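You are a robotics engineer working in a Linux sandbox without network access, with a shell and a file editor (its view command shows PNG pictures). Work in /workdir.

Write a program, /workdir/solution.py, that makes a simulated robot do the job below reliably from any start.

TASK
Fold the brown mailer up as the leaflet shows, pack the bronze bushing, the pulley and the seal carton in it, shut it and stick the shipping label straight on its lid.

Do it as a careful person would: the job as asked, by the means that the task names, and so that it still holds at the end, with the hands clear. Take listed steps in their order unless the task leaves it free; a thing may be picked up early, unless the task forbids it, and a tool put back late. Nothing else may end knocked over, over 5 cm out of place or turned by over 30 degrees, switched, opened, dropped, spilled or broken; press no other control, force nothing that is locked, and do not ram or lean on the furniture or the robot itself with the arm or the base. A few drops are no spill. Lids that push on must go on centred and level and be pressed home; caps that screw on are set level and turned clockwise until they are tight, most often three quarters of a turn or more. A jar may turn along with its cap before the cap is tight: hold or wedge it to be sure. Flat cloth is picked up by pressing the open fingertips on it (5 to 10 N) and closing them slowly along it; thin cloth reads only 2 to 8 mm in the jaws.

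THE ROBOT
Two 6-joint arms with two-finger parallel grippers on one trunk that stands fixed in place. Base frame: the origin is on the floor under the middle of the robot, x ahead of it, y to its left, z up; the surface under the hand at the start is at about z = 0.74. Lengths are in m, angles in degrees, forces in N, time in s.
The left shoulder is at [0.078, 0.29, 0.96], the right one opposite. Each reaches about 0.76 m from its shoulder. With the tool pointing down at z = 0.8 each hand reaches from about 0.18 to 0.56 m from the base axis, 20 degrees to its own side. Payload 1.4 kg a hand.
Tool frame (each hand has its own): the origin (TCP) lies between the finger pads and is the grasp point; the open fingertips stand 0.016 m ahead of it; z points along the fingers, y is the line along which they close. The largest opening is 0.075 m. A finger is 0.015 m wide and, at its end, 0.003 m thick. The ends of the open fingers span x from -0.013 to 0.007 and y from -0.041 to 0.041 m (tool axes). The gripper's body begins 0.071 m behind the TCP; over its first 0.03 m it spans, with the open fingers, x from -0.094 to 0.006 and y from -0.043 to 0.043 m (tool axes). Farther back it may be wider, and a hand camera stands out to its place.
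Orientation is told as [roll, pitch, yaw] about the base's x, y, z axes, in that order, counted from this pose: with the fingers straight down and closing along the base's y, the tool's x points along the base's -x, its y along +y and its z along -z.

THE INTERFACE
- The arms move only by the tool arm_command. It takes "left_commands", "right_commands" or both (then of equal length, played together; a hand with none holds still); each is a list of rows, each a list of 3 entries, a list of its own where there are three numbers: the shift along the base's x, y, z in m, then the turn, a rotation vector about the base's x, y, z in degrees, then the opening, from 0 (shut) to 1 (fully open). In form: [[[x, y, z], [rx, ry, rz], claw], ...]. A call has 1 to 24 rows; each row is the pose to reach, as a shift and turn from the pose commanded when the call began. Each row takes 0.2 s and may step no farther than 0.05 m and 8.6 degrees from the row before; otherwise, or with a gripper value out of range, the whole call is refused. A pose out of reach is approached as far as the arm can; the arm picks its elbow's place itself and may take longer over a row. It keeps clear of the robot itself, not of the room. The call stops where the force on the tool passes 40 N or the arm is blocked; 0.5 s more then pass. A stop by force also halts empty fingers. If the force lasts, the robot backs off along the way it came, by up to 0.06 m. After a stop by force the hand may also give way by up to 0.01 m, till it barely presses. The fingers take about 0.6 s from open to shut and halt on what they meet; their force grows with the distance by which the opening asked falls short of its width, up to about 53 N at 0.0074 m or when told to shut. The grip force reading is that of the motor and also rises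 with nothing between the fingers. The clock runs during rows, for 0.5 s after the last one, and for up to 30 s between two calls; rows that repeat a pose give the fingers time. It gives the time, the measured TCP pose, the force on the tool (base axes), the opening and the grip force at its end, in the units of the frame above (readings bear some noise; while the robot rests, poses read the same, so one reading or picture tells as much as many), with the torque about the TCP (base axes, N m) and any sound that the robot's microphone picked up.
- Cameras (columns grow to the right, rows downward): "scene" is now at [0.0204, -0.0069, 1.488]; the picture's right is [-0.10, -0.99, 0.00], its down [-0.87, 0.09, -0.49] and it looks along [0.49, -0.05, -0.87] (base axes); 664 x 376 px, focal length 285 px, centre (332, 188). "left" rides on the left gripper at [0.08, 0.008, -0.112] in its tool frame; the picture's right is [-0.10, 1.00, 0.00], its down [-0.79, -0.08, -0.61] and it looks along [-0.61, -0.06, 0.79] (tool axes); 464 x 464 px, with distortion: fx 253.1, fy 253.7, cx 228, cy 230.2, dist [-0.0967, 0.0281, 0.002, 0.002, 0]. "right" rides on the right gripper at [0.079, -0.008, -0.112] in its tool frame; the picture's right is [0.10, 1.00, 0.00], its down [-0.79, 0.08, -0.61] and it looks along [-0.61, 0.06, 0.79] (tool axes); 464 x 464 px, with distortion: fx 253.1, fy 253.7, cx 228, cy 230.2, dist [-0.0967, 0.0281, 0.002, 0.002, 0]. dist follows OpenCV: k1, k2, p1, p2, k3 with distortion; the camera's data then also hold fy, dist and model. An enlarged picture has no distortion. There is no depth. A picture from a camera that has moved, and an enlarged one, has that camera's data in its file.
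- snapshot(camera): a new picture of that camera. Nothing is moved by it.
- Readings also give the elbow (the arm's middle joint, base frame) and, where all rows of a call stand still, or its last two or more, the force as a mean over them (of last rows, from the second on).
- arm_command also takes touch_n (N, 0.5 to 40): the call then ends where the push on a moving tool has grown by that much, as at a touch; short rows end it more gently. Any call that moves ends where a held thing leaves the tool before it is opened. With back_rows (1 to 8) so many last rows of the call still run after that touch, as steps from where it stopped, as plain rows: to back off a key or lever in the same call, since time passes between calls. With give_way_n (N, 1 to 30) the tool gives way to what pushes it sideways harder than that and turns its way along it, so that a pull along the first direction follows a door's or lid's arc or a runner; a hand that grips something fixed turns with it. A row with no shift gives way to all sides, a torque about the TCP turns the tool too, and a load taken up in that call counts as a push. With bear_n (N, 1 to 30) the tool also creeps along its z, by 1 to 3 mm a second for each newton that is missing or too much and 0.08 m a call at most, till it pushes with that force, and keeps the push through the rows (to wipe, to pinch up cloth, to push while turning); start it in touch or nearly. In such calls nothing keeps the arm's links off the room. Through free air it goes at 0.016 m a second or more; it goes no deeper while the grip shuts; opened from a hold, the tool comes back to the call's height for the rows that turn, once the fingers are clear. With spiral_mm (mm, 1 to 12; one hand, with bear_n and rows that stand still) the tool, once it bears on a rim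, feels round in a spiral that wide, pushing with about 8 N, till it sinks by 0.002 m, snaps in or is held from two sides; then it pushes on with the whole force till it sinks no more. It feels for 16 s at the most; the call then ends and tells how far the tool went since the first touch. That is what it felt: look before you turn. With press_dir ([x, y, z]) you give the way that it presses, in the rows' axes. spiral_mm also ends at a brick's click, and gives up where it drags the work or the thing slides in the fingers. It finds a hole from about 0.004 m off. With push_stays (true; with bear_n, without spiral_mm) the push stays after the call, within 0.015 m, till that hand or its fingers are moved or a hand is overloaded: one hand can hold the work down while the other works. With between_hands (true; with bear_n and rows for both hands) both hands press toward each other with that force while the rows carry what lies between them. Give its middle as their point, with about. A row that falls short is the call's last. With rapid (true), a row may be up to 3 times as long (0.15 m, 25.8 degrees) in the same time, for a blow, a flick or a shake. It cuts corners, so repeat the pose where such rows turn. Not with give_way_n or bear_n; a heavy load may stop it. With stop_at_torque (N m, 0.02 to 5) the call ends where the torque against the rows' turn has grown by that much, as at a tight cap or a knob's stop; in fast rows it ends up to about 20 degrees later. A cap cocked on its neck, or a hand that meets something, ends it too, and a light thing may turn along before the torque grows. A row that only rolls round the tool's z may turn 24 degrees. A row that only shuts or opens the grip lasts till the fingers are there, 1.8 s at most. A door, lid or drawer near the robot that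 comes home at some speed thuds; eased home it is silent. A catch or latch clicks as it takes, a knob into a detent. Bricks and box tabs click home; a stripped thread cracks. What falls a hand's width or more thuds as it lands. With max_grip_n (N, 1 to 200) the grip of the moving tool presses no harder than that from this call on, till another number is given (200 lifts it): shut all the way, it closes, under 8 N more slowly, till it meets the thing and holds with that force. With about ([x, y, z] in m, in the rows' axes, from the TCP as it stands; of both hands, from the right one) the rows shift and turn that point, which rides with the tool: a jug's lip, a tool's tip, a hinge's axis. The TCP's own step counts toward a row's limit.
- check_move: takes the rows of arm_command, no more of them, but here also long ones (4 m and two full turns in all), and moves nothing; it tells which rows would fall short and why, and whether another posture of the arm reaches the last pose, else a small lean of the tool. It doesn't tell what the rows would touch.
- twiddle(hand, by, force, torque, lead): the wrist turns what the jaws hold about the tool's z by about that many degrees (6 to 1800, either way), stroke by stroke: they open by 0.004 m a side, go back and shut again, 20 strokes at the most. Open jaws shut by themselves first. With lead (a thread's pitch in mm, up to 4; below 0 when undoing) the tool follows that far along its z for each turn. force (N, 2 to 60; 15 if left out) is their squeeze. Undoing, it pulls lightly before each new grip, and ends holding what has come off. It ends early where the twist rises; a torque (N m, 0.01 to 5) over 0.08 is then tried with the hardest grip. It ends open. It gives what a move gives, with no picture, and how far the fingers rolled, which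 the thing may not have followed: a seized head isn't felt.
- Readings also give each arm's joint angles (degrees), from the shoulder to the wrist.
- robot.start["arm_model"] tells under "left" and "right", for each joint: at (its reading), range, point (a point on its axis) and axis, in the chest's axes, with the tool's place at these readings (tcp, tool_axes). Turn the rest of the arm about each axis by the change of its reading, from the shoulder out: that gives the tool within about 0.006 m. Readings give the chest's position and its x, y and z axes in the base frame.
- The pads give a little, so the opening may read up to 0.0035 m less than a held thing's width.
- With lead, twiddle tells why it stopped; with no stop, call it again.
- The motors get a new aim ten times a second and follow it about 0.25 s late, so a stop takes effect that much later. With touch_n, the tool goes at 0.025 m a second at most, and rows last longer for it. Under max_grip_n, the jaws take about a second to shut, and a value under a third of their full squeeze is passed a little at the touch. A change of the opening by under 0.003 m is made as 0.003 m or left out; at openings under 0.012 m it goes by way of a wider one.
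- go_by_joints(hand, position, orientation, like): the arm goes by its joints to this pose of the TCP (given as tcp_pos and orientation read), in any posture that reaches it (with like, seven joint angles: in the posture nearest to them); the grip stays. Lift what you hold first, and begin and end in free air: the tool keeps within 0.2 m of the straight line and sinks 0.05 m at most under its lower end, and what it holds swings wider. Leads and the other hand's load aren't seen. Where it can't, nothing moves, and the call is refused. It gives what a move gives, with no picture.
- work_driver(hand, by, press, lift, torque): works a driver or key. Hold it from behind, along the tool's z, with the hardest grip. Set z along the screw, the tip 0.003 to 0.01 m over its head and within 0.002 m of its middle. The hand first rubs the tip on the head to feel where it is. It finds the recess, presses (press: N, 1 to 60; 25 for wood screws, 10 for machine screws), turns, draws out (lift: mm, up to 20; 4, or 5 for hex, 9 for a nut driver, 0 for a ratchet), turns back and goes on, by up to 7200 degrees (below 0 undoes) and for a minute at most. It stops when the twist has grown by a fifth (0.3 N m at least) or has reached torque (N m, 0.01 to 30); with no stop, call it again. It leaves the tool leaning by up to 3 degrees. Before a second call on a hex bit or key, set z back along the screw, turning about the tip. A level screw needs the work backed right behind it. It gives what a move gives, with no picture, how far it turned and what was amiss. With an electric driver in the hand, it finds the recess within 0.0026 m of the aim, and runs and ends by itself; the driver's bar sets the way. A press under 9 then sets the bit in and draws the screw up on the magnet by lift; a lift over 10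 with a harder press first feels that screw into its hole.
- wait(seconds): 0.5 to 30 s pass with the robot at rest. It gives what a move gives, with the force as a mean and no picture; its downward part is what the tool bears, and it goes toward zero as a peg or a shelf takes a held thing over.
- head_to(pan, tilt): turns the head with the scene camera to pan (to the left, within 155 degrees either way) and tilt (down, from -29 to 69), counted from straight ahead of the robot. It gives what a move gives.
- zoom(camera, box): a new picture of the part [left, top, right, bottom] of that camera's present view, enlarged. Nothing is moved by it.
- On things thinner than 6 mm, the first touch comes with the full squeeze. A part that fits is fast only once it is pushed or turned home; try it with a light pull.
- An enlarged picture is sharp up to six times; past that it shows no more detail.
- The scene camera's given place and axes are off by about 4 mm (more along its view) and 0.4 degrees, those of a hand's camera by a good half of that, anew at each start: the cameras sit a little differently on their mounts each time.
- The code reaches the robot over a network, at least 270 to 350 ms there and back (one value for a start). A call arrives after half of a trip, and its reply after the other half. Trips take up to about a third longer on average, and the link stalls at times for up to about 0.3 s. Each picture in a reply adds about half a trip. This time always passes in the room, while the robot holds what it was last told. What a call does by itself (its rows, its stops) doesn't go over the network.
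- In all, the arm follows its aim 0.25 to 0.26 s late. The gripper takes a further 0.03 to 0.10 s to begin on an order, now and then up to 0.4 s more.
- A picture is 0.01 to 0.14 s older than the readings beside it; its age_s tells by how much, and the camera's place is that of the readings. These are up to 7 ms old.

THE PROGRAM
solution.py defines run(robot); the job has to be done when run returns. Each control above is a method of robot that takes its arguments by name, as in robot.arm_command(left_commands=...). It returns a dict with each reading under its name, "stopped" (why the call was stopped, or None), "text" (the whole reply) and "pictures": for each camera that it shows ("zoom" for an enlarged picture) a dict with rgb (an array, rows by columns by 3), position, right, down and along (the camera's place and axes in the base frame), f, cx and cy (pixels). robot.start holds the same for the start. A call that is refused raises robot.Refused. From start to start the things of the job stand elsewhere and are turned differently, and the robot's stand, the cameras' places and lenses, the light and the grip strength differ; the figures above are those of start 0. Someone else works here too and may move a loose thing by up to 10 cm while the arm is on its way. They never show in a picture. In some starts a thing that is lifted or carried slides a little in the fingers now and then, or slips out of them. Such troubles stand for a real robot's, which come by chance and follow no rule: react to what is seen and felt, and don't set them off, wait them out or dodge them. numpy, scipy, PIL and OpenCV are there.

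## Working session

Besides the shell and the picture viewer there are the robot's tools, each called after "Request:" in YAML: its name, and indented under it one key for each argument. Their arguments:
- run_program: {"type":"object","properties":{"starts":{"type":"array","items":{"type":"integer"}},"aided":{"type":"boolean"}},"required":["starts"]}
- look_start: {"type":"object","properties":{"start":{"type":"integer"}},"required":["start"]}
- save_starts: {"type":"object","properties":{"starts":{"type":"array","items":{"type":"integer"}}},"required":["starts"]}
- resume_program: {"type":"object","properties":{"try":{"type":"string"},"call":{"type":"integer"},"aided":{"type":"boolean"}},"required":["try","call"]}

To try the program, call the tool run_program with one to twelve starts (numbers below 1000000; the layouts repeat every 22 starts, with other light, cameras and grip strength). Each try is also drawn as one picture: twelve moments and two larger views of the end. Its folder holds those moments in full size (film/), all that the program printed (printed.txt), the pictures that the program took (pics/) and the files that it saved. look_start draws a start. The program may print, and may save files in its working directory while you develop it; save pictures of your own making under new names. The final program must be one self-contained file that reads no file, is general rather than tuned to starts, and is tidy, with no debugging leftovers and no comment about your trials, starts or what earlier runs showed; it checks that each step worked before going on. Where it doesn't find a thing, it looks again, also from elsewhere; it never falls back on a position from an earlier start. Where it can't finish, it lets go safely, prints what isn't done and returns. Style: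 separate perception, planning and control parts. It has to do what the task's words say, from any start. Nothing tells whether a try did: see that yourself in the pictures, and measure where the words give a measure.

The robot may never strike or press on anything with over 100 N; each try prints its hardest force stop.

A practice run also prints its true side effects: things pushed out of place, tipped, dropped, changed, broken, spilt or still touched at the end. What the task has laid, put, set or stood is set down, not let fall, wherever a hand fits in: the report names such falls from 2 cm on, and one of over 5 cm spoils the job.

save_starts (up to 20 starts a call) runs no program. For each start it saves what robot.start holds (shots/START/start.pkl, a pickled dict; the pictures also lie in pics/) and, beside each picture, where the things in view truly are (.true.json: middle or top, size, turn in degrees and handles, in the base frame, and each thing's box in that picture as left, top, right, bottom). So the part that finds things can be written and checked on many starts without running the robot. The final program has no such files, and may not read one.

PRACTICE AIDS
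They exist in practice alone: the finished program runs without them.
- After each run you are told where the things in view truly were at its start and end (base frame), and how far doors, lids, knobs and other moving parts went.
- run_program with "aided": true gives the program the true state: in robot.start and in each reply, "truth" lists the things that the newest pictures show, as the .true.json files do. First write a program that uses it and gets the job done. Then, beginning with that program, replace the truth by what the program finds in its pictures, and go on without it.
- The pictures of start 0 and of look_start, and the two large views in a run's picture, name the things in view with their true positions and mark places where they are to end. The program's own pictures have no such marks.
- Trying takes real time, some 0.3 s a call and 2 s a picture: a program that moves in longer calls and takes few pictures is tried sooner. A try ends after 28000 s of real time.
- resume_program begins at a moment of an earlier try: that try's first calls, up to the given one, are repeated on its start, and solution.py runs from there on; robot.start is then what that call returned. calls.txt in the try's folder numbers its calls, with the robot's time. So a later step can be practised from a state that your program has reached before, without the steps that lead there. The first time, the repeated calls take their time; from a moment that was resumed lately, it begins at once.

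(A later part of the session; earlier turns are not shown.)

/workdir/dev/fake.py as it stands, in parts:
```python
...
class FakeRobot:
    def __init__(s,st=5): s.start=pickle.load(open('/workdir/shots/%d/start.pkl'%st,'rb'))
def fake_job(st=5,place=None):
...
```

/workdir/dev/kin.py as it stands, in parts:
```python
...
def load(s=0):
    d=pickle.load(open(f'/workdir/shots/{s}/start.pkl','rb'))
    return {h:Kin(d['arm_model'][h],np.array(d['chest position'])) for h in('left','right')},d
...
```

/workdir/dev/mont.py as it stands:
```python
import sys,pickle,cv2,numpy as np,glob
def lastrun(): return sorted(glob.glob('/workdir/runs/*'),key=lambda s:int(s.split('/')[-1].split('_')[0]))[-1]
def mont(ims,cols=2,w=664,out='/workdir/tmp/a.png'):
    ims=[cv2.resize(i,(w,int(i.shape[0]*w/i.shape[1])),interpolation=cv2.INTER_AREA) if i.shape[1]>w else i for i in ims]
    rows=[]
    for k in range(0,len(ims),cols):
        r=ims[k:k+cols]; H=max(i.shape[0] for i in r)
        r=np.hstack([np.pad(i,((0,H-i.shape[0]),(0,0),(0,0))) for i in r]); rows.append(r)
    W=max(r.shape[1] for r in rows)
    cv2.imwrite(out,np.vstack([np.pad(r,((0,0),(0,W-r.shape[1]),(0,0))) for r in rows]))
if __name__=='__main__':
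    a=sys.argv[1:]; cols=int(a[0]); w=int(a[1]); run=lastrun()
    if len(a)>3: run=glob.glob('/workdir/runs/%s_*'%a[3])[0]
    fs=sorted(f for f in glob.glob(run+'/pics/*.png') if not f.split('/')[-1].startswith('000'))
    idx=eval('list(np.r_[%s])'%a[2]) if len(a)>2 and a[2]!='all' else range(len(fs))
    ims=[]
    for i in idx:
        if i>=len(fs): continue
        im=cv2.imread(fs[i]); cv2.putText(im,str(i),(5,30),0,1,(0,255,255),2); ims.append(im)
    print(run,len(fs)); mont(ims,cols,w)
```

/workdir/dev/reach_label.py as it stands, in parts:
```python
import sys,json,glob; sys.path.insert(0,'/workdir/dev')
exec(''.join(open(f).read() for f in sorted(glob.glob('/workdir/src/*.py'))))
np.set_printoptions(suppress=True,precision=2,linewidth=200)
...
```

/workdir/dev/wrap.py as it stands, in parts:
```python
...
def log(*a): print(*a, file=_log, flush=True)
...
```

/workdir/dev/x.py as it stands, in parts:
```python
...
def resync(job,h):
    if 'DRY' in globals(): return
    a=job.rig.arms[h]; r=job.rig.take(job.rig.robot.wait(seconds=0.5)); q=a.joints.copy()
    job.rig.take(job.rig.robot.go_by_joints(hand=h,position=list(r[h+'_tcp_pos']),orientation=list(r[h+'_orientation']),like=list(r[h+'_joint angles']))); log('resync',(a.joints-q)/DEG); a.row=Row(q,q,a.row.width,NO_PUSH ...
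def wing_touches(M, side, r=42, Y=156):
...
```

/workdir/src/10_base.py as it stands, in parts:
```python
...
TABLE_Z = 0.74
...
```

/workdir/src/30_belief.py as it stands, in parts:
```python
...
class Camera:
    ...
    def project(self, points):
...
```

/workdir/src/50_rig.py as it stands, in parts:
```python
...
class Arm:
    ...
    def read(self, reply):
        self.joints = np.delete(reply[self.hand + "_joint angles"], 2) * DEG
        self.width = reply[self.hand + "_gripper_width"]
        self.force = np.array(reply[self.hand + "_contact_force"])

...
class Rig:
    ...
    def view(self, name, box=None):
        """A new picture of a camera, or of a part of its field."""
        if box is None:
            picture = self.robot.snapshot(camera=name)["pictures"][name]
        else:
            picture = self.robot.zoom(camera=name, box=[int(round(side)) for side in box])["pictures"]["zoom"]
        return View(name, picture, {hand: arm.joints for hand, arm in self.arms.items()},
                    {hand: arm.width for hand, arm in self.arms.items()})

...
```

Request:
run_program:
  starts: [1,4,10,12,15,19]
  aided: true

```text
start 1: the program ran to its end; ended at 126 s after 49 calls; force stops 0; side effects: none; picture: runs/086_start1/film.png
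truly, at the start (base frame, m): brown mailer middle [0.532, 0.1, 0.741], turned 131.0 degrees; bronze bushing middle [0.402, 0.443, 0.749], turned -126.0 degrees; brown mailer inside top [0.529, 0.097, 0.743], turned 131.0 degrees; pulley middle [0.413, 0.337, 0.748], turned 26.0 degrees; seal carton middle [0.616, 0.275, 0.748], turned -121.0 degrees; shipping label middle [0.575, -0.277, 0.815], turned -113.0 degrees; brown mailer right lid wing middle [0.339, 0.07, 0.741], turned to 0.0 degrees (shut 90.0, open 0.0); brown mailer tuck flap middle [0.351, -0.06, 0.741], turned to -0.0 degrees (shut 90.0, open 0.0); brown mailer lid middle [0.409, -0.009, 0.741], turned to -0.0 degrees (shut 90.0, open 0.0); brown mailer right back ear middle [0.396, 0.13, 0.741], turned to 0.0 degrees (shut 90.0, open 0.0); brown mailer back wall middle [0.47, 0.045, 0.741], turned to -0.0 degrees (shut 90.0, open 0.0); brown mailer right inner wall middle [0.404, 0.245, 0.741], turned to -0.0 degrees (shut 90.0, open 0.0); brown mailer left lid wing middle [0.478, -0.088, 0.741], turned to 0.0 degrees (shut 90.0, open 0.0); brown mailer right wall top middle [0.426, 0.22, 0.741], turned to -0.0 degrees (shut 90.0, open 0.0); brown mailer right outer wall middle [0.449, 0.194, 0.741], turned to -0.0 degrees (shut 90.0, open 0.0); brown mailer left back ear middle [0.545, -0.038, 0.741], turned to 0.0 degrees (shut 90.0, open 0.0)
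truly, at the end (base frame, m): brown mailer middle [0.532, 0.1, 0.741], turned 131.0 degrees; bronze bushing middle [0.402, 0.443, 0.749], turned -126.0 degrees; brown mailer inside top [0.529, 0.097, 0.743], turned 131.0 degrees; pulley middle [0.413, 0.337, 0.748], turned 26.0 degrees; seal carton middle [0.616, 0.275, 0.748], turned -121.0 degrees; shipping label middle [0.575, -0.277, 0.815], turned -113.0 degrees; brown mailer right inner wall middle [0.404, 0.245, 0.741], turned to -0.0 degrees (shut 90.0, open 0.0); brown mailer right wall top middle [0.426, 0.22, 0.741], turned to -0.0 degrees (shut 90.0, open 0.0); brown mailer right outer wall middle [0.449, 0.194, 0.741], turned to -0.0 degrees (shut 90.0, open 0.0); brown mailer right front ear middle [0.519, 0.238, 0.741], turned to -0.0 degrees (shut 90.0, open 0.0)
truly, parts that move: brown mailer right lid wing turns from 90 (shut) to 0 (open) degrees: 0 at the start, 0 to 0 on the way, 0 at the end; brown mailer tuck flap turns from 90 (shut) to 0 (open) degrees: -0 at the start, -0 to -0 on the way, -0 at the end; brown mailer lid turns from 90 (shut) to 0 (open) degrees: -0 at the start, -0 to -0 on the way, -0 at the end; brown mailer right back ear turns from 90 (shut) to 0 (open) degrees: 0 at the start, 0 to 0 on the way, 0 at the end; brown mailer back wall turns from 90 (shut) to 0 (open) degrees: -0 at the start, -0 to -0 on the way, -0 at the end; brown mailer right inner wall turns from 90 (shut) to 0 (open) degrees: -0 at the start, -0 to -0 on the way, -0 at the end; brown mailer left lid wing turns from 90 (shut) to 0 (open) degrees: 0 at the start, 0 to 0 on the way, 0 at the end; brown mailer right wall top turns from 90 (shut) to 0 (open) degrees: -0 at the start, -0 to -0 on the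 way, -0 at the end

start 4: the program ran to its end; ended at 132 s after 51 calls; force stops 0; side effects: none; picture: runs/086_start4/film.png
truly, at the start (base frame, m): brown mailer middle [0.361, 0.098, 0.741], turned -127.0 degrees; bronze bushing middle [0.416, 0.391, 0.749], turned 8.0 degrees; brown mailer inside top [0.364, 0.095, 0.743], turned -127.0 degrees; pulley middle [0.605, 0.334, 0.748], turned 37.0 degrees; seal carton middle [0.317, 0.54, 0.748], turned 86.0 degrees; shipping label middle [0.507, -0.196, 0.815], turned -69.0 degrees; brown mailer left front ear middle [0.363, 0.236, 0.741], turned to -0.0 degrees (shut 90.0, open 0.0); label feeder middle [0.551, -0.179, 0.777], turned -69.0 degrees; brown mailer left wall top middle [0.456, 0.226, 0.741], turned to -0.0 degrees (shut 90.0, open 0.0); brown mailer left inner wall middle [0.477, 0.253, 0.741], turned to -0.0 degrees (shut 90.0, open 0.0); brown mailer left outer wall middle [0.435, 0.198, 0.741], turned to -0.0 degrees (shut 90.0, open 0.0); brown mailer front wall middle [0.294, 0.147, 0.741], turned to 0.0 degrees (shut 90.0, open 0.0); brown mailer right lid wing middle [0.429, -0.085, 0.741], turned to 0.0 degrees (shut 90.0, open 0.0); brown mailer right inner wall middle [0.245, -0.058, 0.741], turned to -0.0 degrees (shut 90.0, open 0.0); brown mailer right back ear middle [0.359, -0.041, 0.741], turned to 0.0 degrees (shut 90.0, open 0.0); brown mailer right wall top middle [0.265, -0.031, 0.741], turned to -0.0 degrees (shut 90.0, open 0.0)
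truly, at the end (base frame, m): brown mailer middle [0.361, 0.098, 0.741], turned -127.0 degrees; bronze bushing middle [0.416, 0.391, 0.749], turned 8.0 degrees; brown mailer inside top [0.364, 0.095, 0.743], turned -127.0 degrees; pulley middle [0.605, 0.334, 0.748], turned 37.0 degrees; seal carton middle [0.317, 0.54, 0.748], turned 86.0 degrees; shipping label middle [0.507, -0.196, 0.815], turned -69.0 degrees; brown mailer left front ear middle [0.363, 0.236, 0.741], turned to -0.0 degrees (shut 90.0, open 0.0); brown mailer left inner wall middle [0.477, 0.253, 0.741], turned to -0.0 degrees (shut 90.0, open 0.0); brown mailer left wall top middle [0.456, 0.226, 0.741], turned to -0.0 degrees (shut 90.0, open 0.0); brown mailer left outer wall middle [0.435, 0.198, 0.741], turned to -0.0 degrees (shut 90.0, open 0.0); brown mailer front wall middle [0.294, 0.147, 0.741], turned to 0.0 degrees (shut 90.0, open 0.0)
truly, parts that move: brown mailer left front ear turns from 90 (shut) to 0 (open) degrees: -0 at the start, -0 to -0 on the way, -0 at the end; brown mailer left wall top turns from 90 (shut) to 0 (open) degrees: -0 at the start, -0 to -0 on the way, -0 at the end; brown mailer left inner wall turns from 90 (shut) to 0 (open) degrees: -0 at the start, -0 to -0 on the way, -0 at the end; brown mailer left outer wall turns from 90 (shut) to 0 (open) degrees: -0 at the start, -0 to -0 on the way, -0 at the end; brown mailer front wall turns from 90 (shut) to 0 (open) degrees: 0 at the start, 0 to 0 on the way, 0 at the end; brown mailer right lid wing turns from 90 (shut) to 0 (open) degrees: 0 at the start, 0 to 0 on the way, 0 at the end; brown mailer right inner wall turns from 90 (shut) to 0 (open) degrees: -0 at the start, -0 to -0 on the way, -0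 at the end; brown mailer right back ear turns from 90 (shut) to 0 (open) degrees: 0 at the start, 0 to 0 on the way, 0 at the end

start 10: the program ran to its end; ended at 122 s after 50 calls; force stops 0; side effects: none; picture: runs/086_start10/film.png
truly, at the start (base frame, m): brown mailer middle [0.492, 0.094, 0.741], turned -76.0 degrees; bronze bushing middle [0.465, 0.484, 0.749], turned 74.0 degrees; brown mailer inside top [0.496, 0.095, 0.743], turned -76.0 degrees; pulley middle [0.456, 0.389, 0.748], turned -90.0 degrees; seal carton middle [0.572, 0.316, 0.748], turned 110.0 degrees; brown mailer right front ear middle [0.441, -0.036, 0.741], turned to -0.0 degrees (shut 90.0, open 0.0); brown mailer front wall middle [0.412, 0.073, 0.741], turned to 0.0 degrees (shut 90.0, open 0.0); brown mailer left front ear middle [0.385, 0.182, 0.741], turned to -0.0 degrees (shut 90.0, open 0.0); brown mailer right outer wall middle [0.523, -0.028, 0.741], turned to -0.0 degrees (shut 90.0, open 0.0); brown mailer right wall top middle [0.532, -0.061, 0.741], turned to -0.0 degrees (shut 90.0, open 0.0); brown mailer right inner wall middle [0.54, -0.094, 0.741], turned to -0.0 degrees (shut 90.0, open 0.0); brown mailer left outer wall middle [0.461, 0.215, 0.741], turned to -0.0 degrees (shut 90.0, open 0.0); brown mailer right back ear middle [0.599, 0.005, 0.741], turned to 0.0 degrees (shut 90.0, open 0.0); brown mailer left wall top middle [0.453, 0.248, 0.741], turned to -0.0 degrees (shut 90.0, open 0.0); brown mailer back wall middle [0.573, 0.114, 0.741], turned to -0.0 degrees (shut 90.0, open 0.0); brown mailer left inner wall middle [0.444, 0.281, 0.741], turned to -0.0 degrees (shut 90.0, open 0.0)
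truly, at the end (base frame, m): brown mailer middle [0.492, 0.094, 0.741], turned -76.0 degrees; bronze bushing middle [0.465, 0.484, 0.749], turned 74.0 degrees; brown mailer inside top [0.496, 0.095, 0.743], turned -76.0 degrees; pulley middle [0.456, 0.389, 0.748], turned -90.0 degrees; seal carton middle [0.572, 0.316, 0.748], turned 110.0 degrees; shipping label middle [0.572, -0.244, 0.815], turned -80.0 degrees; brown mailer left inner wall middle [0.444, 0.281, 0.741], turned to -0.0 degrees (shut 90.0, open 0.0); brown mailer left wall top middle [0.453, 0.248, 0.741], turned to -0.0 degrees (shut 90.0, open 0.0); brown mailer left front ear middle [0.385, 0.182, 0.741], turned to -0.0 degrees (shut 90.0, open 0.0); brown mailer left outer wall middle [0.461, 0.215, 0.741], turned to -0.0 degrees (shut 90.0, open 0.0)
truly, parts that move: brown mailer right front ear turns from 90 (shut) to 0 (open) degrees: -0 at the start, -0 to -0 on the way, -0 at the end; brown mailer front wall turns from 90 (shut) to 0 (open) degrees: 0 at the start, 0 to 0 on the way, 0 at the end; brown mailer left front ear turns from 90 (shut) to 0 (open) degrees: -0 at the start, -0 to -0 on the way, -0 at the end; brown mailer right outer wall turns from 90 (shut) to 0 (open) degrees: -0 at the start, -0 to -0 on the way, -0 at the end; brown mailer right wall top turns from 90 (shut) to 0 (open) degrees: -0 at the start, -0 to -0 on the way, -0 at the end; brown mailer right inner wall turns from 90 (shut) to 0 (open) degrees: -0 at the start, -0 to -0 on the way, -0 at the end; brown mailer left outer wall turns from 90 (shut) to 0 (open) degrees: -0 at the start, -0 to -0 on the way, -0 at the end; brown mailer right back ear turns from 90 (shut) to 0 (open) degrees: 0 at the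 start, 0 to 0 on the way, 0 at the end

start 12: the program ran to its end; ended at 19 s after 9 calls; force stops 0; side effects: none; picture: runs/086_start12/film.png
truly, at the start (base frame, m): brown mailer middle [0.36, -0.035, 0.741], turned 145.0 degrees; bronze bushing middle [0.378, 0.181, 0.749], turned 32.0 degrees; brown mailer inside top [0.357, -0.039, 0.743], turned 145.0 degrees; pulley middle [0.43, 0.25, 0.748], turned -78.0 degrees; seal carton middle [0.493, 0.11, 0.748], turned 172.0 degrees; shipping label middle [0.379, -0.43, 0.815], turned -58.0 degrees; brown mailer back wall middle [0.312, -0.103, 0.741], turned to -0.0 degrees (shut 90.0, open 0.0); brown mailer right front ear middle [0.315, 0.096, 0.741], turned to -0.0 degrees (shut 90.0, open 0.0); brown mailer lid middle [0.265, -0.17, 0.741], turned to -0.0 degrees (shut 90.0, open 0.0); brown mailer right outer wall middle [0.257, 0.036, 0.741], turned to -0.0 degrees (shut 90.0, open 0.0); brown mailer right wall top middle [0.229, 0.057, 0.741], turned to -0.0 degrees (shut 90.0, open 0.0); brown mailer right back ear middle [0.221, -0.037, 0.741], turned to 0.0 degrees (shut 90.0, open 0.0); brown mailer left back ear middle [0.405, -0.167, 0.741], turned to 0.0 degrees (shut 90.0, open 0.0); brown mailer right inner wall middle [0.201, 0.076, 0.741], turned to -0.0 degrees (shut 90.0, open 0.0); brown mailer front wall middle [0.407, 0.032, 0.741], turned to 0.0 degrees (shut 90.0, open 0.0); brown mailer right lid wing middle [0.179, -0.109, 0.741], turned to 0.0 degrees (shut 90.0, open 0.0)
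truly, at the end (base frame, m): brown mailer middle [0.36, -0.035, 0.741], turned 145.0 degrees; bronze bushing middle [0.378, 0.181, 0.749], turned 32.0 degrees; brown mailer inside top [0.357, -0.039, 0.743], turned 145.0 degrees; pulley middle [0.43, 0.25, 0.748], turned -78.0 degrees; seal carton middle [0.493, 0.11, 0.748], turned 172.0 degrees; shipping label middle [0.379, -0.43, 0.815], turned -58.0 degrees; brown mailer right back ear middle [0.221, -0.037, 0.741], turned to 0.0 degrees (shut 90.0, open 0.0); brown mailer right outer wall middle [0.257, 0.036, 0.741], turned to -0.0 degrees (shut 90.0, open 0.0); brown mailer right wall top middle [0.229, 0.057, 0.741], turned to -0.0 degrees (shut 90.0, open 0.0); brown mailer right inner wall middle [0.201, 0.076, 0.741], turned to -0.0 degrees (shut 90.0, open 0.0); brown mailer right lid wing middle [0.179, -0.109, 0.741], turned to 0.0 degrees (shut 90.0, open 0.0); brown mailer back wall middle [0.312, -0.103, 0.741], turned to -0.0 degrees (shut 90.0, open 0.0); brown mailer right front ear middle [0.315, 0.096, 0.741], turned to -0.0 degrees (shut 90.0, open 0.0); brown mailer lid middle [0.265, -0.17, 0.741], turned to -0.0 degrees (shut 90.0, open 0.0); brown mailer front wall middle [0.407, 0.032, 0.741], turned to 0.0 degrees (shut 90.0, open 0.0); brown mailer tuck flap middle [0.221, -0.234, 0.741], turned to -0.0 degrees (shut 90.0, open 0.0)
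truly, parts that move: brown mailer back wall turns from 90 (shut) to 0 (open) degrees: -0 at the start, -0 to -0 on the way, -0 at the end; brown mailer right front ear turns from 90 (shut) to 0 (open) degrees: -0 at the start, -0 to -0 on the way, -0 at the end; brown mailer lid turns from 90 (shut) to 0 (open) degrees: -0 at the start, -0 to -0 on the way, -0 at the end; brown mailer right outer wall turns from 90 (shut) to 0 (open) degrees: -0 at the start, -0 to -0 on the way, -0 at the end; brown mailer right wall top turns from 90 (shut) to 0 (open) degrees: -0 at the start, -0 to -0 on the way, -0 at the end; brown mailer right back ear turns from 90 (shut) to 0 (open) degrees: 0 at the start, 0 to 0 on the way, 0 at the end; brown mailer left back ear turns from 90 (shut) to 0 (open) degrees: 0 at the start, 0 to 0 on the way, 0 at the end; brown mailer right inner wall turns from 90 (shut) to 0 (open) degrees: -0 at the start, -0 to -0 on the way, -0 at the end

start 15: the program ran to its end; ended at 119 s after 48 calls; force stops 0; side effects: none; picture: runs/086_start15/film.png
truly, at the start (base frame, m): brown mailer middle [0.461, 0.135, 0.741], turned -95.0 degrees; bronze bushing middle [0.581, 0.303, 0.749], turned 83.0 degrees; brown mailer inside top [0.465, 0.135, 0.743], turned -95.0 degrees; pulley middle [0.745, 0.274, 0.748], turned 18.0 degrees; seal carton middle [0.511, 0.436, 0.748], turned -37.0 degrees; shipping label middle [0.412, -0.253, 0.815], turned -114.0 degrees; brown mailer left front ear middle [0.39, 0.255, 0.741], turned to -0.0 degrees (shut 90.0, open 0.0); brown mailer right front ear middle [0.369, 0.031, 0.741], turned to -0.0 degrees (shut 90.0, open 0.0); brown mailer left wall top middle [0.476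, 0.294, 0.741], turned to -0.0 degrees (shut 90.0, open 0.0); brown mailer left outer wall middle [0.473, 0.26, 0.741], turned to -0.0 degrees (shut 90.0, open 0.0); brown mailer left inner wall middle [0.479, 0.328, 0.741], turned to -0.0 degrees (shut 90.0, open 0.0); brown mailer front wall middle [0.379, 0.143, 0.741], turned to 0.0 degrees (shut 90.0, open 0.0); brown mailer right wall top middle [0.446, -0.024, 0.741], turned to -0.0 degrees (shut 90.0, open 0.0); brown mailer right outer wall middle [0.449, 0.011, 0.741], turned to -0.0 degrees (shut 90.0, open 0.0); brown mailer right inner wall middle [0.443, -0.058, 0.741], turned to -0.0 degrees (shut 90.0, open 0.0); brown mailer left back ear middle [0.553, 0.239, 0.741], turned to 0.0 degrees (shut 90.0, open 0.0)
truly, at the end (base frame, m): brown mailer middle [0.461, 0.135, 0.741], turned -95.0 degrees; bronze bushing middle [0.581, 0.303, 0.749], turned 83.0 degrees; brown mailer inside top [0.465, 0.135, 0.743], turned -95.0 degrees; pulley middle [0.745, 0.274, 0.748], turned 18.0 degrees; seal carton middle [0.511, 0.436, 0.748], turned -37.0 degrees; shipping label middle [0.412, -0.253, 0.815], turned -114.0 degrees; label feeder middle [0.456, -0.273, 0.777], turned -114.0 degrees; brown mailer left front ear middle [0.39, 0.255, 0.741], turned to -0.0 degrees (shut 90.0, open 0.0); brown mailer left inner wall middle [0.479, 0.328, 0.741], turned to -0.0 degrees (shut 90.0, open 0.0); brown mailer left wall top middle [0.476, 0.294, 0.741], turned to -0.0 degrees (shut 90.0, open 0.0); brown mailer left outer wall middle [0.473, 0.26, 0.741], turned to -0.0 degrees (shut 90.0, open 0.0); brown mailer front wall middle [0.379, 0.143, 0.741], turned to 0.0 degrees (shut 90.0, open 0.0)
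truly, parts that move: brown mailer left front ear turns from 90 (shut) to 0 (open) degrees: -0 at the start, -0 to -0 on the way, -0 at the end; brown mailer right front ear turns from 90 (shut) to 0 (open) degrees: -0 at the start, -0 to -0 on the way, -0 at the end; brown mailer left wall top turns from 90 (shut) to 0 (open) degrees: -0 at the start, -0 to -0 on the way, -0 at the end; brown mailer left outer wall turns from 90 (shut) to 0 (open) degrees: -0 at the start, -0 to -0 on the way, -0 at the end; brown mailer left inner wall turns from 90 (shut) to 0 (open) degrees: -0 at the start, -0 to -0 on the way, -0 at the end; brown mailer front wall turns from 90 (shut) to 0 (open) degrees: 0 at the start, 0 to 0 on the way, 0 at the end; brown mailer right wall top turns from 90 (shut) to 0 (open) degrees: -0 at the start, -0 to -0 on the way, -0 at the end; brown mailer right outer wall turns from 90 (shut) to 0 (open) degrees: -0 at the start, -0 to -0 on the way, -0 at the end

start 19: the program ran to its end; ended at 115 s after 47 calls; force stops 0; side effects: none; picture: runs/086_start19/film.png
truly, at the start (base frame, m): brown mailer middle [0.489, 0.12, 0.741], turned 126.0 degrees; bronze bushing middle [0.366, 0.439, 0.749], turned -31.0 degrees; brown mailer inside top [0.486, 0.117, 0.743], turned 126.0 degrees; pulley middle [0.501, 0.417, 0.748], turned 103.0 degrees; seal carton middle [0.691, 0.348, 0.748], turned -111.0 degrees; shipping label middle [0.601, -0.137, 0.815], turned -124.0 degrees; brown mailer tuck flap middle [0.294, -0.024, 0.741], turned to -0.0 degrees (shut 90.0, open 0.0); brown mailer lid middle [0.356, 0.022, 0.741], turned to -0.0 degrees (shut 90.0, open 0.0); brown mailer right lid wing middle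 [0.294, 0.107, 0.741], turned to 0.0 degrees (shut 90.0, open 0.0); brown mailer back wall middle [0.422, 0.07, 0.741], turned to -0.0 degrees (shut 90.0, open 0.0); brown mailer left lid wing middle [0.419, -0.062, 0.741], turned to 0.0 degrees (shut 90.0, open 0.0); brown mailer right inner wall middle [0.374, 0.276, 0.741], turned to -0.0 degrees (shut 90.0, open 0.0); brown mailer right back ear middle [0.356, 0.162, 0.741], turned to 0.0 degrees (shut 90.0, open 0.0); brown mailer right wall top middle [0.394, 0.248, 0.741], turned to -0.0 degrees (shut 90.0, open 0.0); brown mailer right outer wall middle [0.415, 0.22, 0.741], turned to -0.0 degrees (shut 90.0, open 0.0); brown mailer left back ear middle [0.49, -0.019, 0.741], turned to 0.0 degrees (shut 90.0, open 0.0)
truly, at the end (base frame, m): brown mailer middle [0.489, 0.12, 0.741], turned 126.0 degrees; bronze bushing middle [0.366, 0.439, 0.749], turned -31.0 degrees; brown mailer inside top [0.486, 0.117, 0.743], turned 126.0 degrees; pulley middle [0.501, 0.417, 0.748], turned 103.0 degrees; seal carton middle [0.691, 0.348, 0.748], turned -111.0 degrees; shipping label middle [0.601, -0.137, 0.815], turned -124.0 degrees; brown mailer right inner wall middle [0.374, 0.276, 0.741], turned to -0.0 degrees (shut 90.0, open 0.0); brown mailer right wall top middle [0.394, 0.248, 0.741], turned to -0.0 degrees (shut 90.0, open 0.0); brown mailer right outer wall middle [0.415, 0.22, 0.741], turned to -0.0 degrees (shut 90.0, open 0.0); brown mailer right front ear middle [0.488, 0.259, 0.741], turned to -0.0 degrees (shut 90.0, open 0.0); brown mailer right back ear middle [0.356, 0.162, 0.741], turned to 0.0 degrees (shut 90.0, open 0.0)
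truly, parts that move: brown mailer tuck flap turns from 90 (shut) to 0 (open) degrees: -0 at the start, -0 to -0 on the way, -0 at the end; brown mailer lid turns from 90 (shut) to 0 (open) degrees: -0 at the start, -0 to -0 on the way, -0 at the end; brown mailer right lid wing turns from 90 (shut) to 0 (open) degrees: 0 at the start, 0 to 0 on the way, 0 at the end; brown mailer back wall turns from 90 (shut) to 0 (open) degrees: -0 at the start, -0 to -0 on the way, -0 at the end; brown mailer left lid wing turns from 90 (shut) to 0 (open) degrees: 0 at the start, 0 to 0 on the way, 0 at the end; brown mailer right inner wall turns from 90 (shut) to 0 (open) degrees: -0 at the start, -0 to -0 on the way, -0 at the end; brown mailer right back ear turns from 90 (shut) to 0 (open) degrees: 0 at the start, 0 to 0 on the way, 0 at the end; brown mailer right wall top turns from 90 (shut) to 0 (open) degrees: -0 at the start, -0 to -0 on the way, -0 at the end
```

```bash
cd /workdir; ls runs | tail -7; grep -H -E "^T[0-9]|calls|Error|Failure" runs/08[6-9]*/log.txt runs/09*/log.txt
```

```text
085_start5
086_start1
086_start10
086_start12
086_start15
086_start19
086_start4
runs/086_start1/log.txt:T0 17:48:01
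runs/086_start1/log.txt:T1 17:49:20
runs/086_start1/log.txt:T2 17:49:25
runs/086_start1/log.txt:calls 49 real 84 s
runs/086_start10/log.txt:T0 17:48:12
runs/086_start10/log.txt:T1 17:49:30
runs/086_start10/log.txt:T2 17:49:34
runs/086_start10/log.txt:calls 50 real 83 s
runs/086_start12/log.txt:T0 17:48:11
runs/086_start12/log.txt:calls 9 real 16 s
runs/086_start15/log.txt:T0 17:48:01
runs/086_start15/log.txt:T1 17:49:19
runs/086_start15/log.txt:T2 17:49:24
runs/086_start15/log.txt:calls 48 real 83 s
runs/086_start19/log.txt:T0 17:48:01
runs/086_start19/log.txt:T1 17:49:20
runs/086_start19/log.txt:T2 17:49:25
runs/086_start19/log.txt:calls 47 real 84 s
runs/086_start4/log.txt:T0 17:48:01
runs/086_start4/log.txt:T1 17:49:22
runs/086_start4/log.txt:T2 17:49:28
runs/086_start4/log.txt:calls 51 real 87 sgrep: runs/09*/log.txt: No such file or directory
```

```bash
cd /workdir
cat runs/086_start12/log.txt | cut -c1-200; python3 - <<'E'
import sys; sys.path.insert(0,'dev')
import mont,glob,cv2
ims=[]
for s in (1,15,19):
    fs=sorted(glob.glob('runs/086_start%d/pics/*.png'%s)); ims+=[cv2.imread(f) for f in fs[-6:-3]]
ims+=[cv2.imread(f) for f in sorted(glob.glob('runs/086_start12/pics/*.png'))[3:6]]
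mont.mont(ims,3,560)
E
```

```text
T0 17:48:11
  #4 pic1 scene fit 0.82 [362.  -38.7] 145.0 {}
  #7 pic2 left fit 0.62 [362.3 -38.1] 144.9 {}
   #8 EXTRA {'left hand out of reach, approached as far as the arm can': "row 8 (row 8: the arm would meet the robot's body; short by 0.008 m and 8.0 degrees)"}
Traceback (most recent call last):
  File "solution.py", line 1423, in run
    try: exp(job)
         ~~~^^^^^
  File "solution.py", line 1846, in exp
    job.get_bearings(); mark('cal'); log('T1',time.strftime('%H:%M:%S'))
    ~~~~~~~~~~~~~~~~^^
  File "solution.py", line 1297, in get_bearings
    self.rig.swing({hand: aim}, hold=3)
    ~~~~~~~~~~~~~~^^^^^^^^^^^^^^^^^^^^^
  File "solution.py", line 953, in swing
    self.play(rows, hold)
    ~~~~~~~~~^^^^^^^^^^^^
  File "solution.py", line 1401, in play
    try: return _play(s, rows, hold, may_slip, **o)
                ~~~~~^^^^^^^^^^^^^^^^^^^^^^^^^^^^^^
  File "solution.py", line 885, in play
    raise Stopped(trouble)
<run_path>.Stopped: left hand out of reach, approached as far as the arm can: row 8 (row 8: the arm would meet the robot's body; short by 0.008 m and 8.0 degrees)

  #8 failed [0.36, -0.035, 0.741] 145.0 0 {}
calls 9 real 16 s
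```

View /workdir/tmp/a.png

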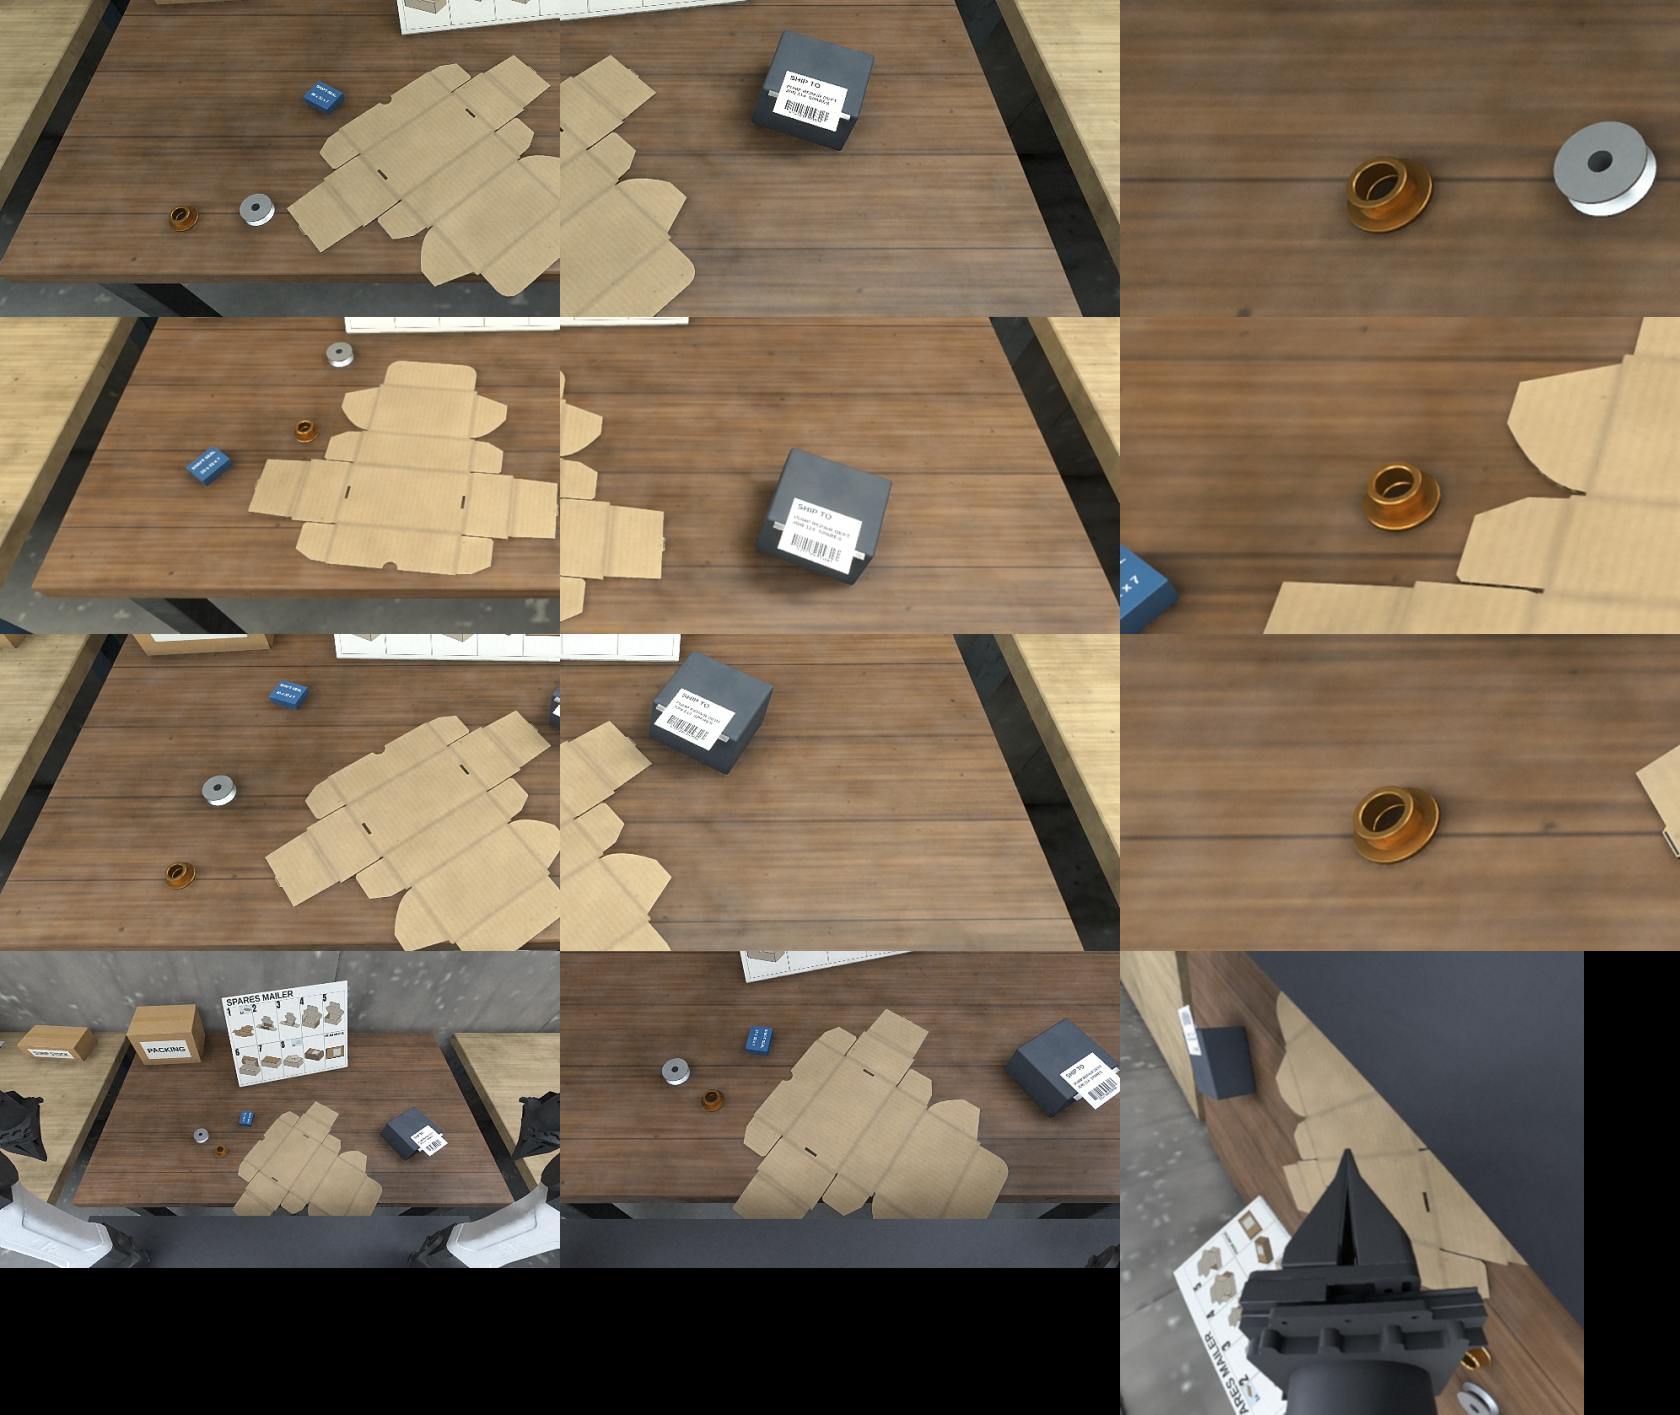

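```bash
cd /workdir && cat > dev/tops.py <<'E'
import sys,json,glob,pickle; sys.path.insert(0,'/workdir/dev')
exec(''.join(open(f).read() for f in sorted(glob.glob('/workdir/src/*.py'))))
import mont
ims=[]
for s in range(22):
    st=pickle.load(open('/workdir/shots/%d/start.pkl'%s,'rb')); p=st['pictures']['scene']
    cam=Camera(p,np.array(p['position']),np.column_stack([p['right'],p['down'],p['along']]))
    X,Y=np.meshgrid(np.arange(1.0,.1,-.004),np.arange(.75,-.65,-.004),indexing='ij')
    px=cam.project(np.dstack([X,Y,0*X+TABLE_Z])).astype(np.float32)
    im=cv2.remap(p['rgb'][...,::-1].copy(),px[...,0],px[...,1],cv2.INTER_LINEAR)
    for x in (.2,.3,.7): r=int((1-x)/.004); im[r,::4]=(0,255,255)
    for y in (.5,0,.6): c=int((.75-y)/.004); im[::4,c]=(0,255,255)
    cv2.putText(im,str(s),(5,25),0,.8,(0,255,0),2); ims.append(im)
mont.mont(ims,5,350)
E
python3 dev/tops.py
```

```text
(no output)
```

View /workdir/tmp/a.png

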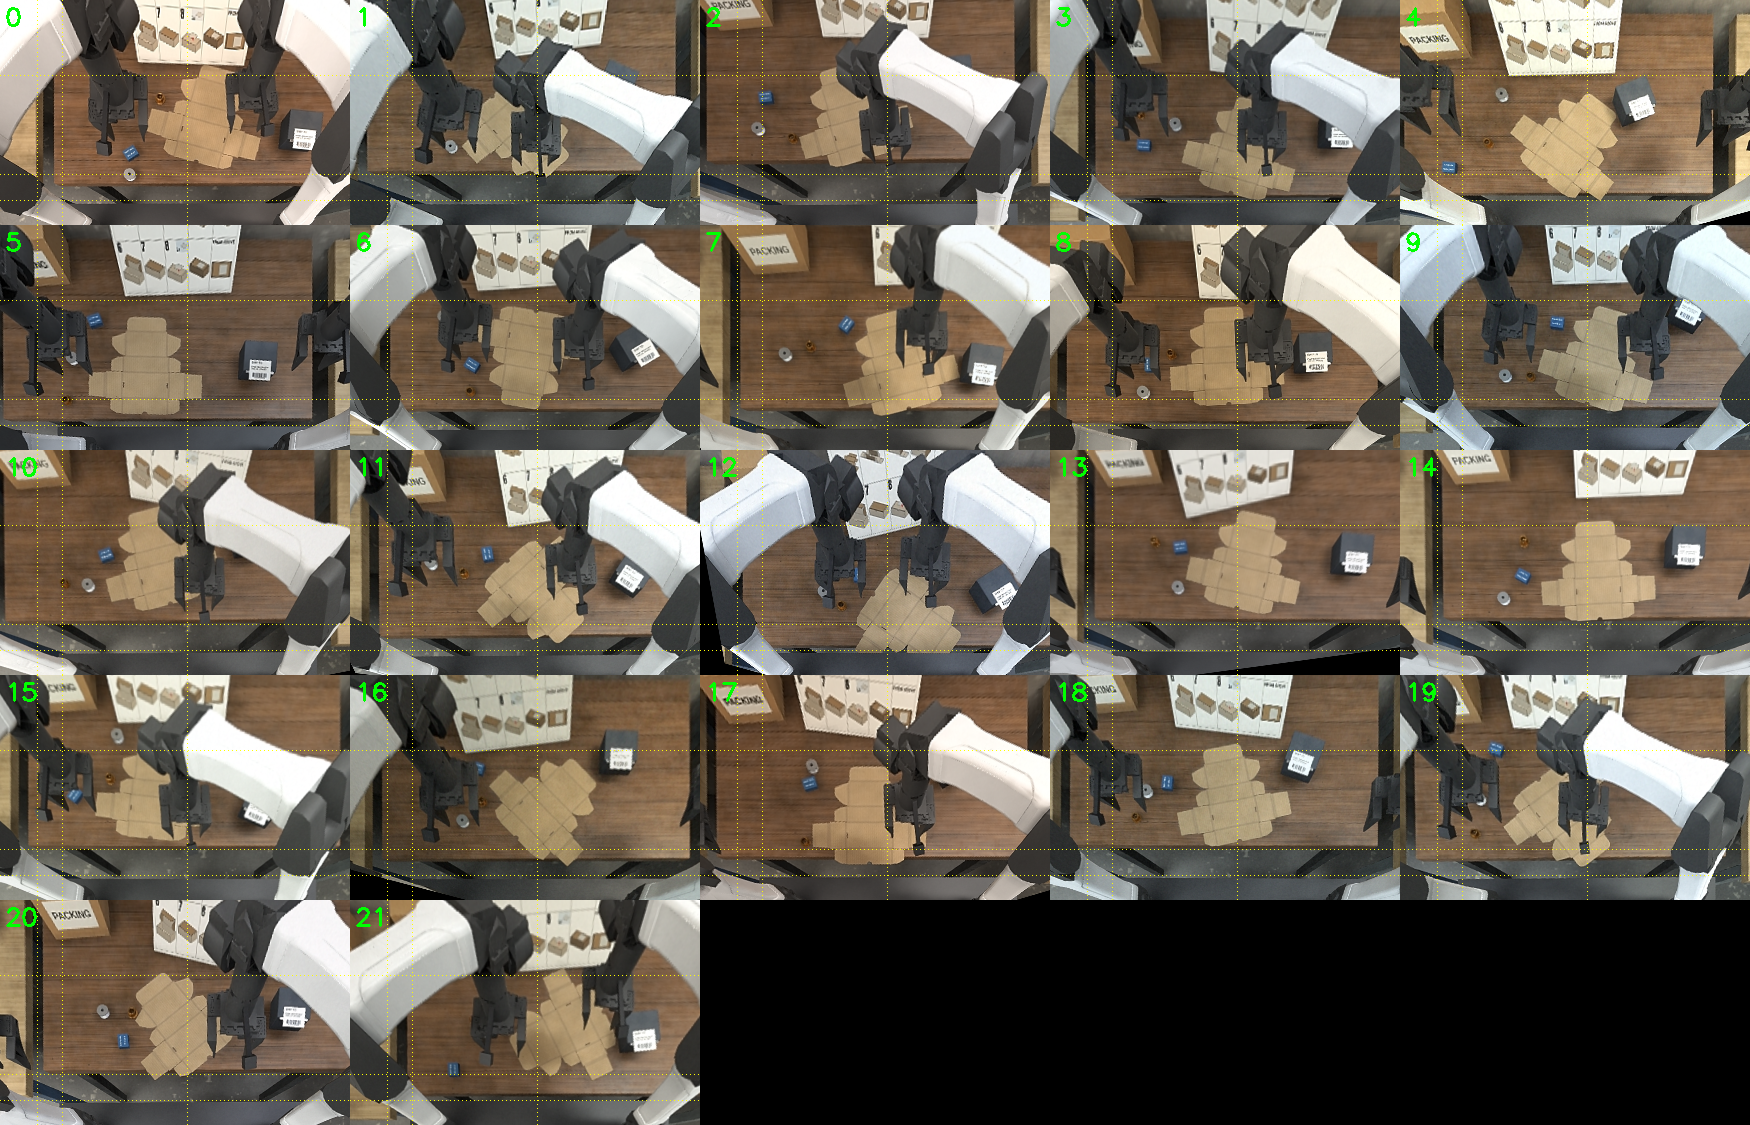

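```bash
cd /workdir
cat > tmp/t.py <<'E'
import sys,json,glob,pickle; sys.path.insert(0,'/workdir/dev')
exec(''.join(open(f).read() for f in sorted(glob.glob('/workdir/src/*.py'))))
import mont
ims=[]
for run,k in (('047_start5',-1),('068_start5',-1),('078_start5',0),('083_start5',1),('086_start1',-6),('086_start19',-6),('086_start12',1),('086_start10',-6)):
    V=[v for v in pickle.load(open('/workdir/runs/%s/views.pkl'%run,'rb')) if v['view'][0]=='scene']; rgb=V[k]['view'][1]['rgb']
    L=np.log(cv2.GaussianBlur(rgb.astype(np.float32),(0,0),1.0)+4); y=2*L[...,1]-L[...,0]-L[...,2]
    ims+=[rgb[...,::-1].copy(),cv2.applyColorMap(np.clip((y+.1)*600,0,255).astype(np.uint8),cv2.COLORMAP_TURBO)]
mont.mont(ims,4,450)
E
python3 tmp/t.py
```

```text
(no output)
```

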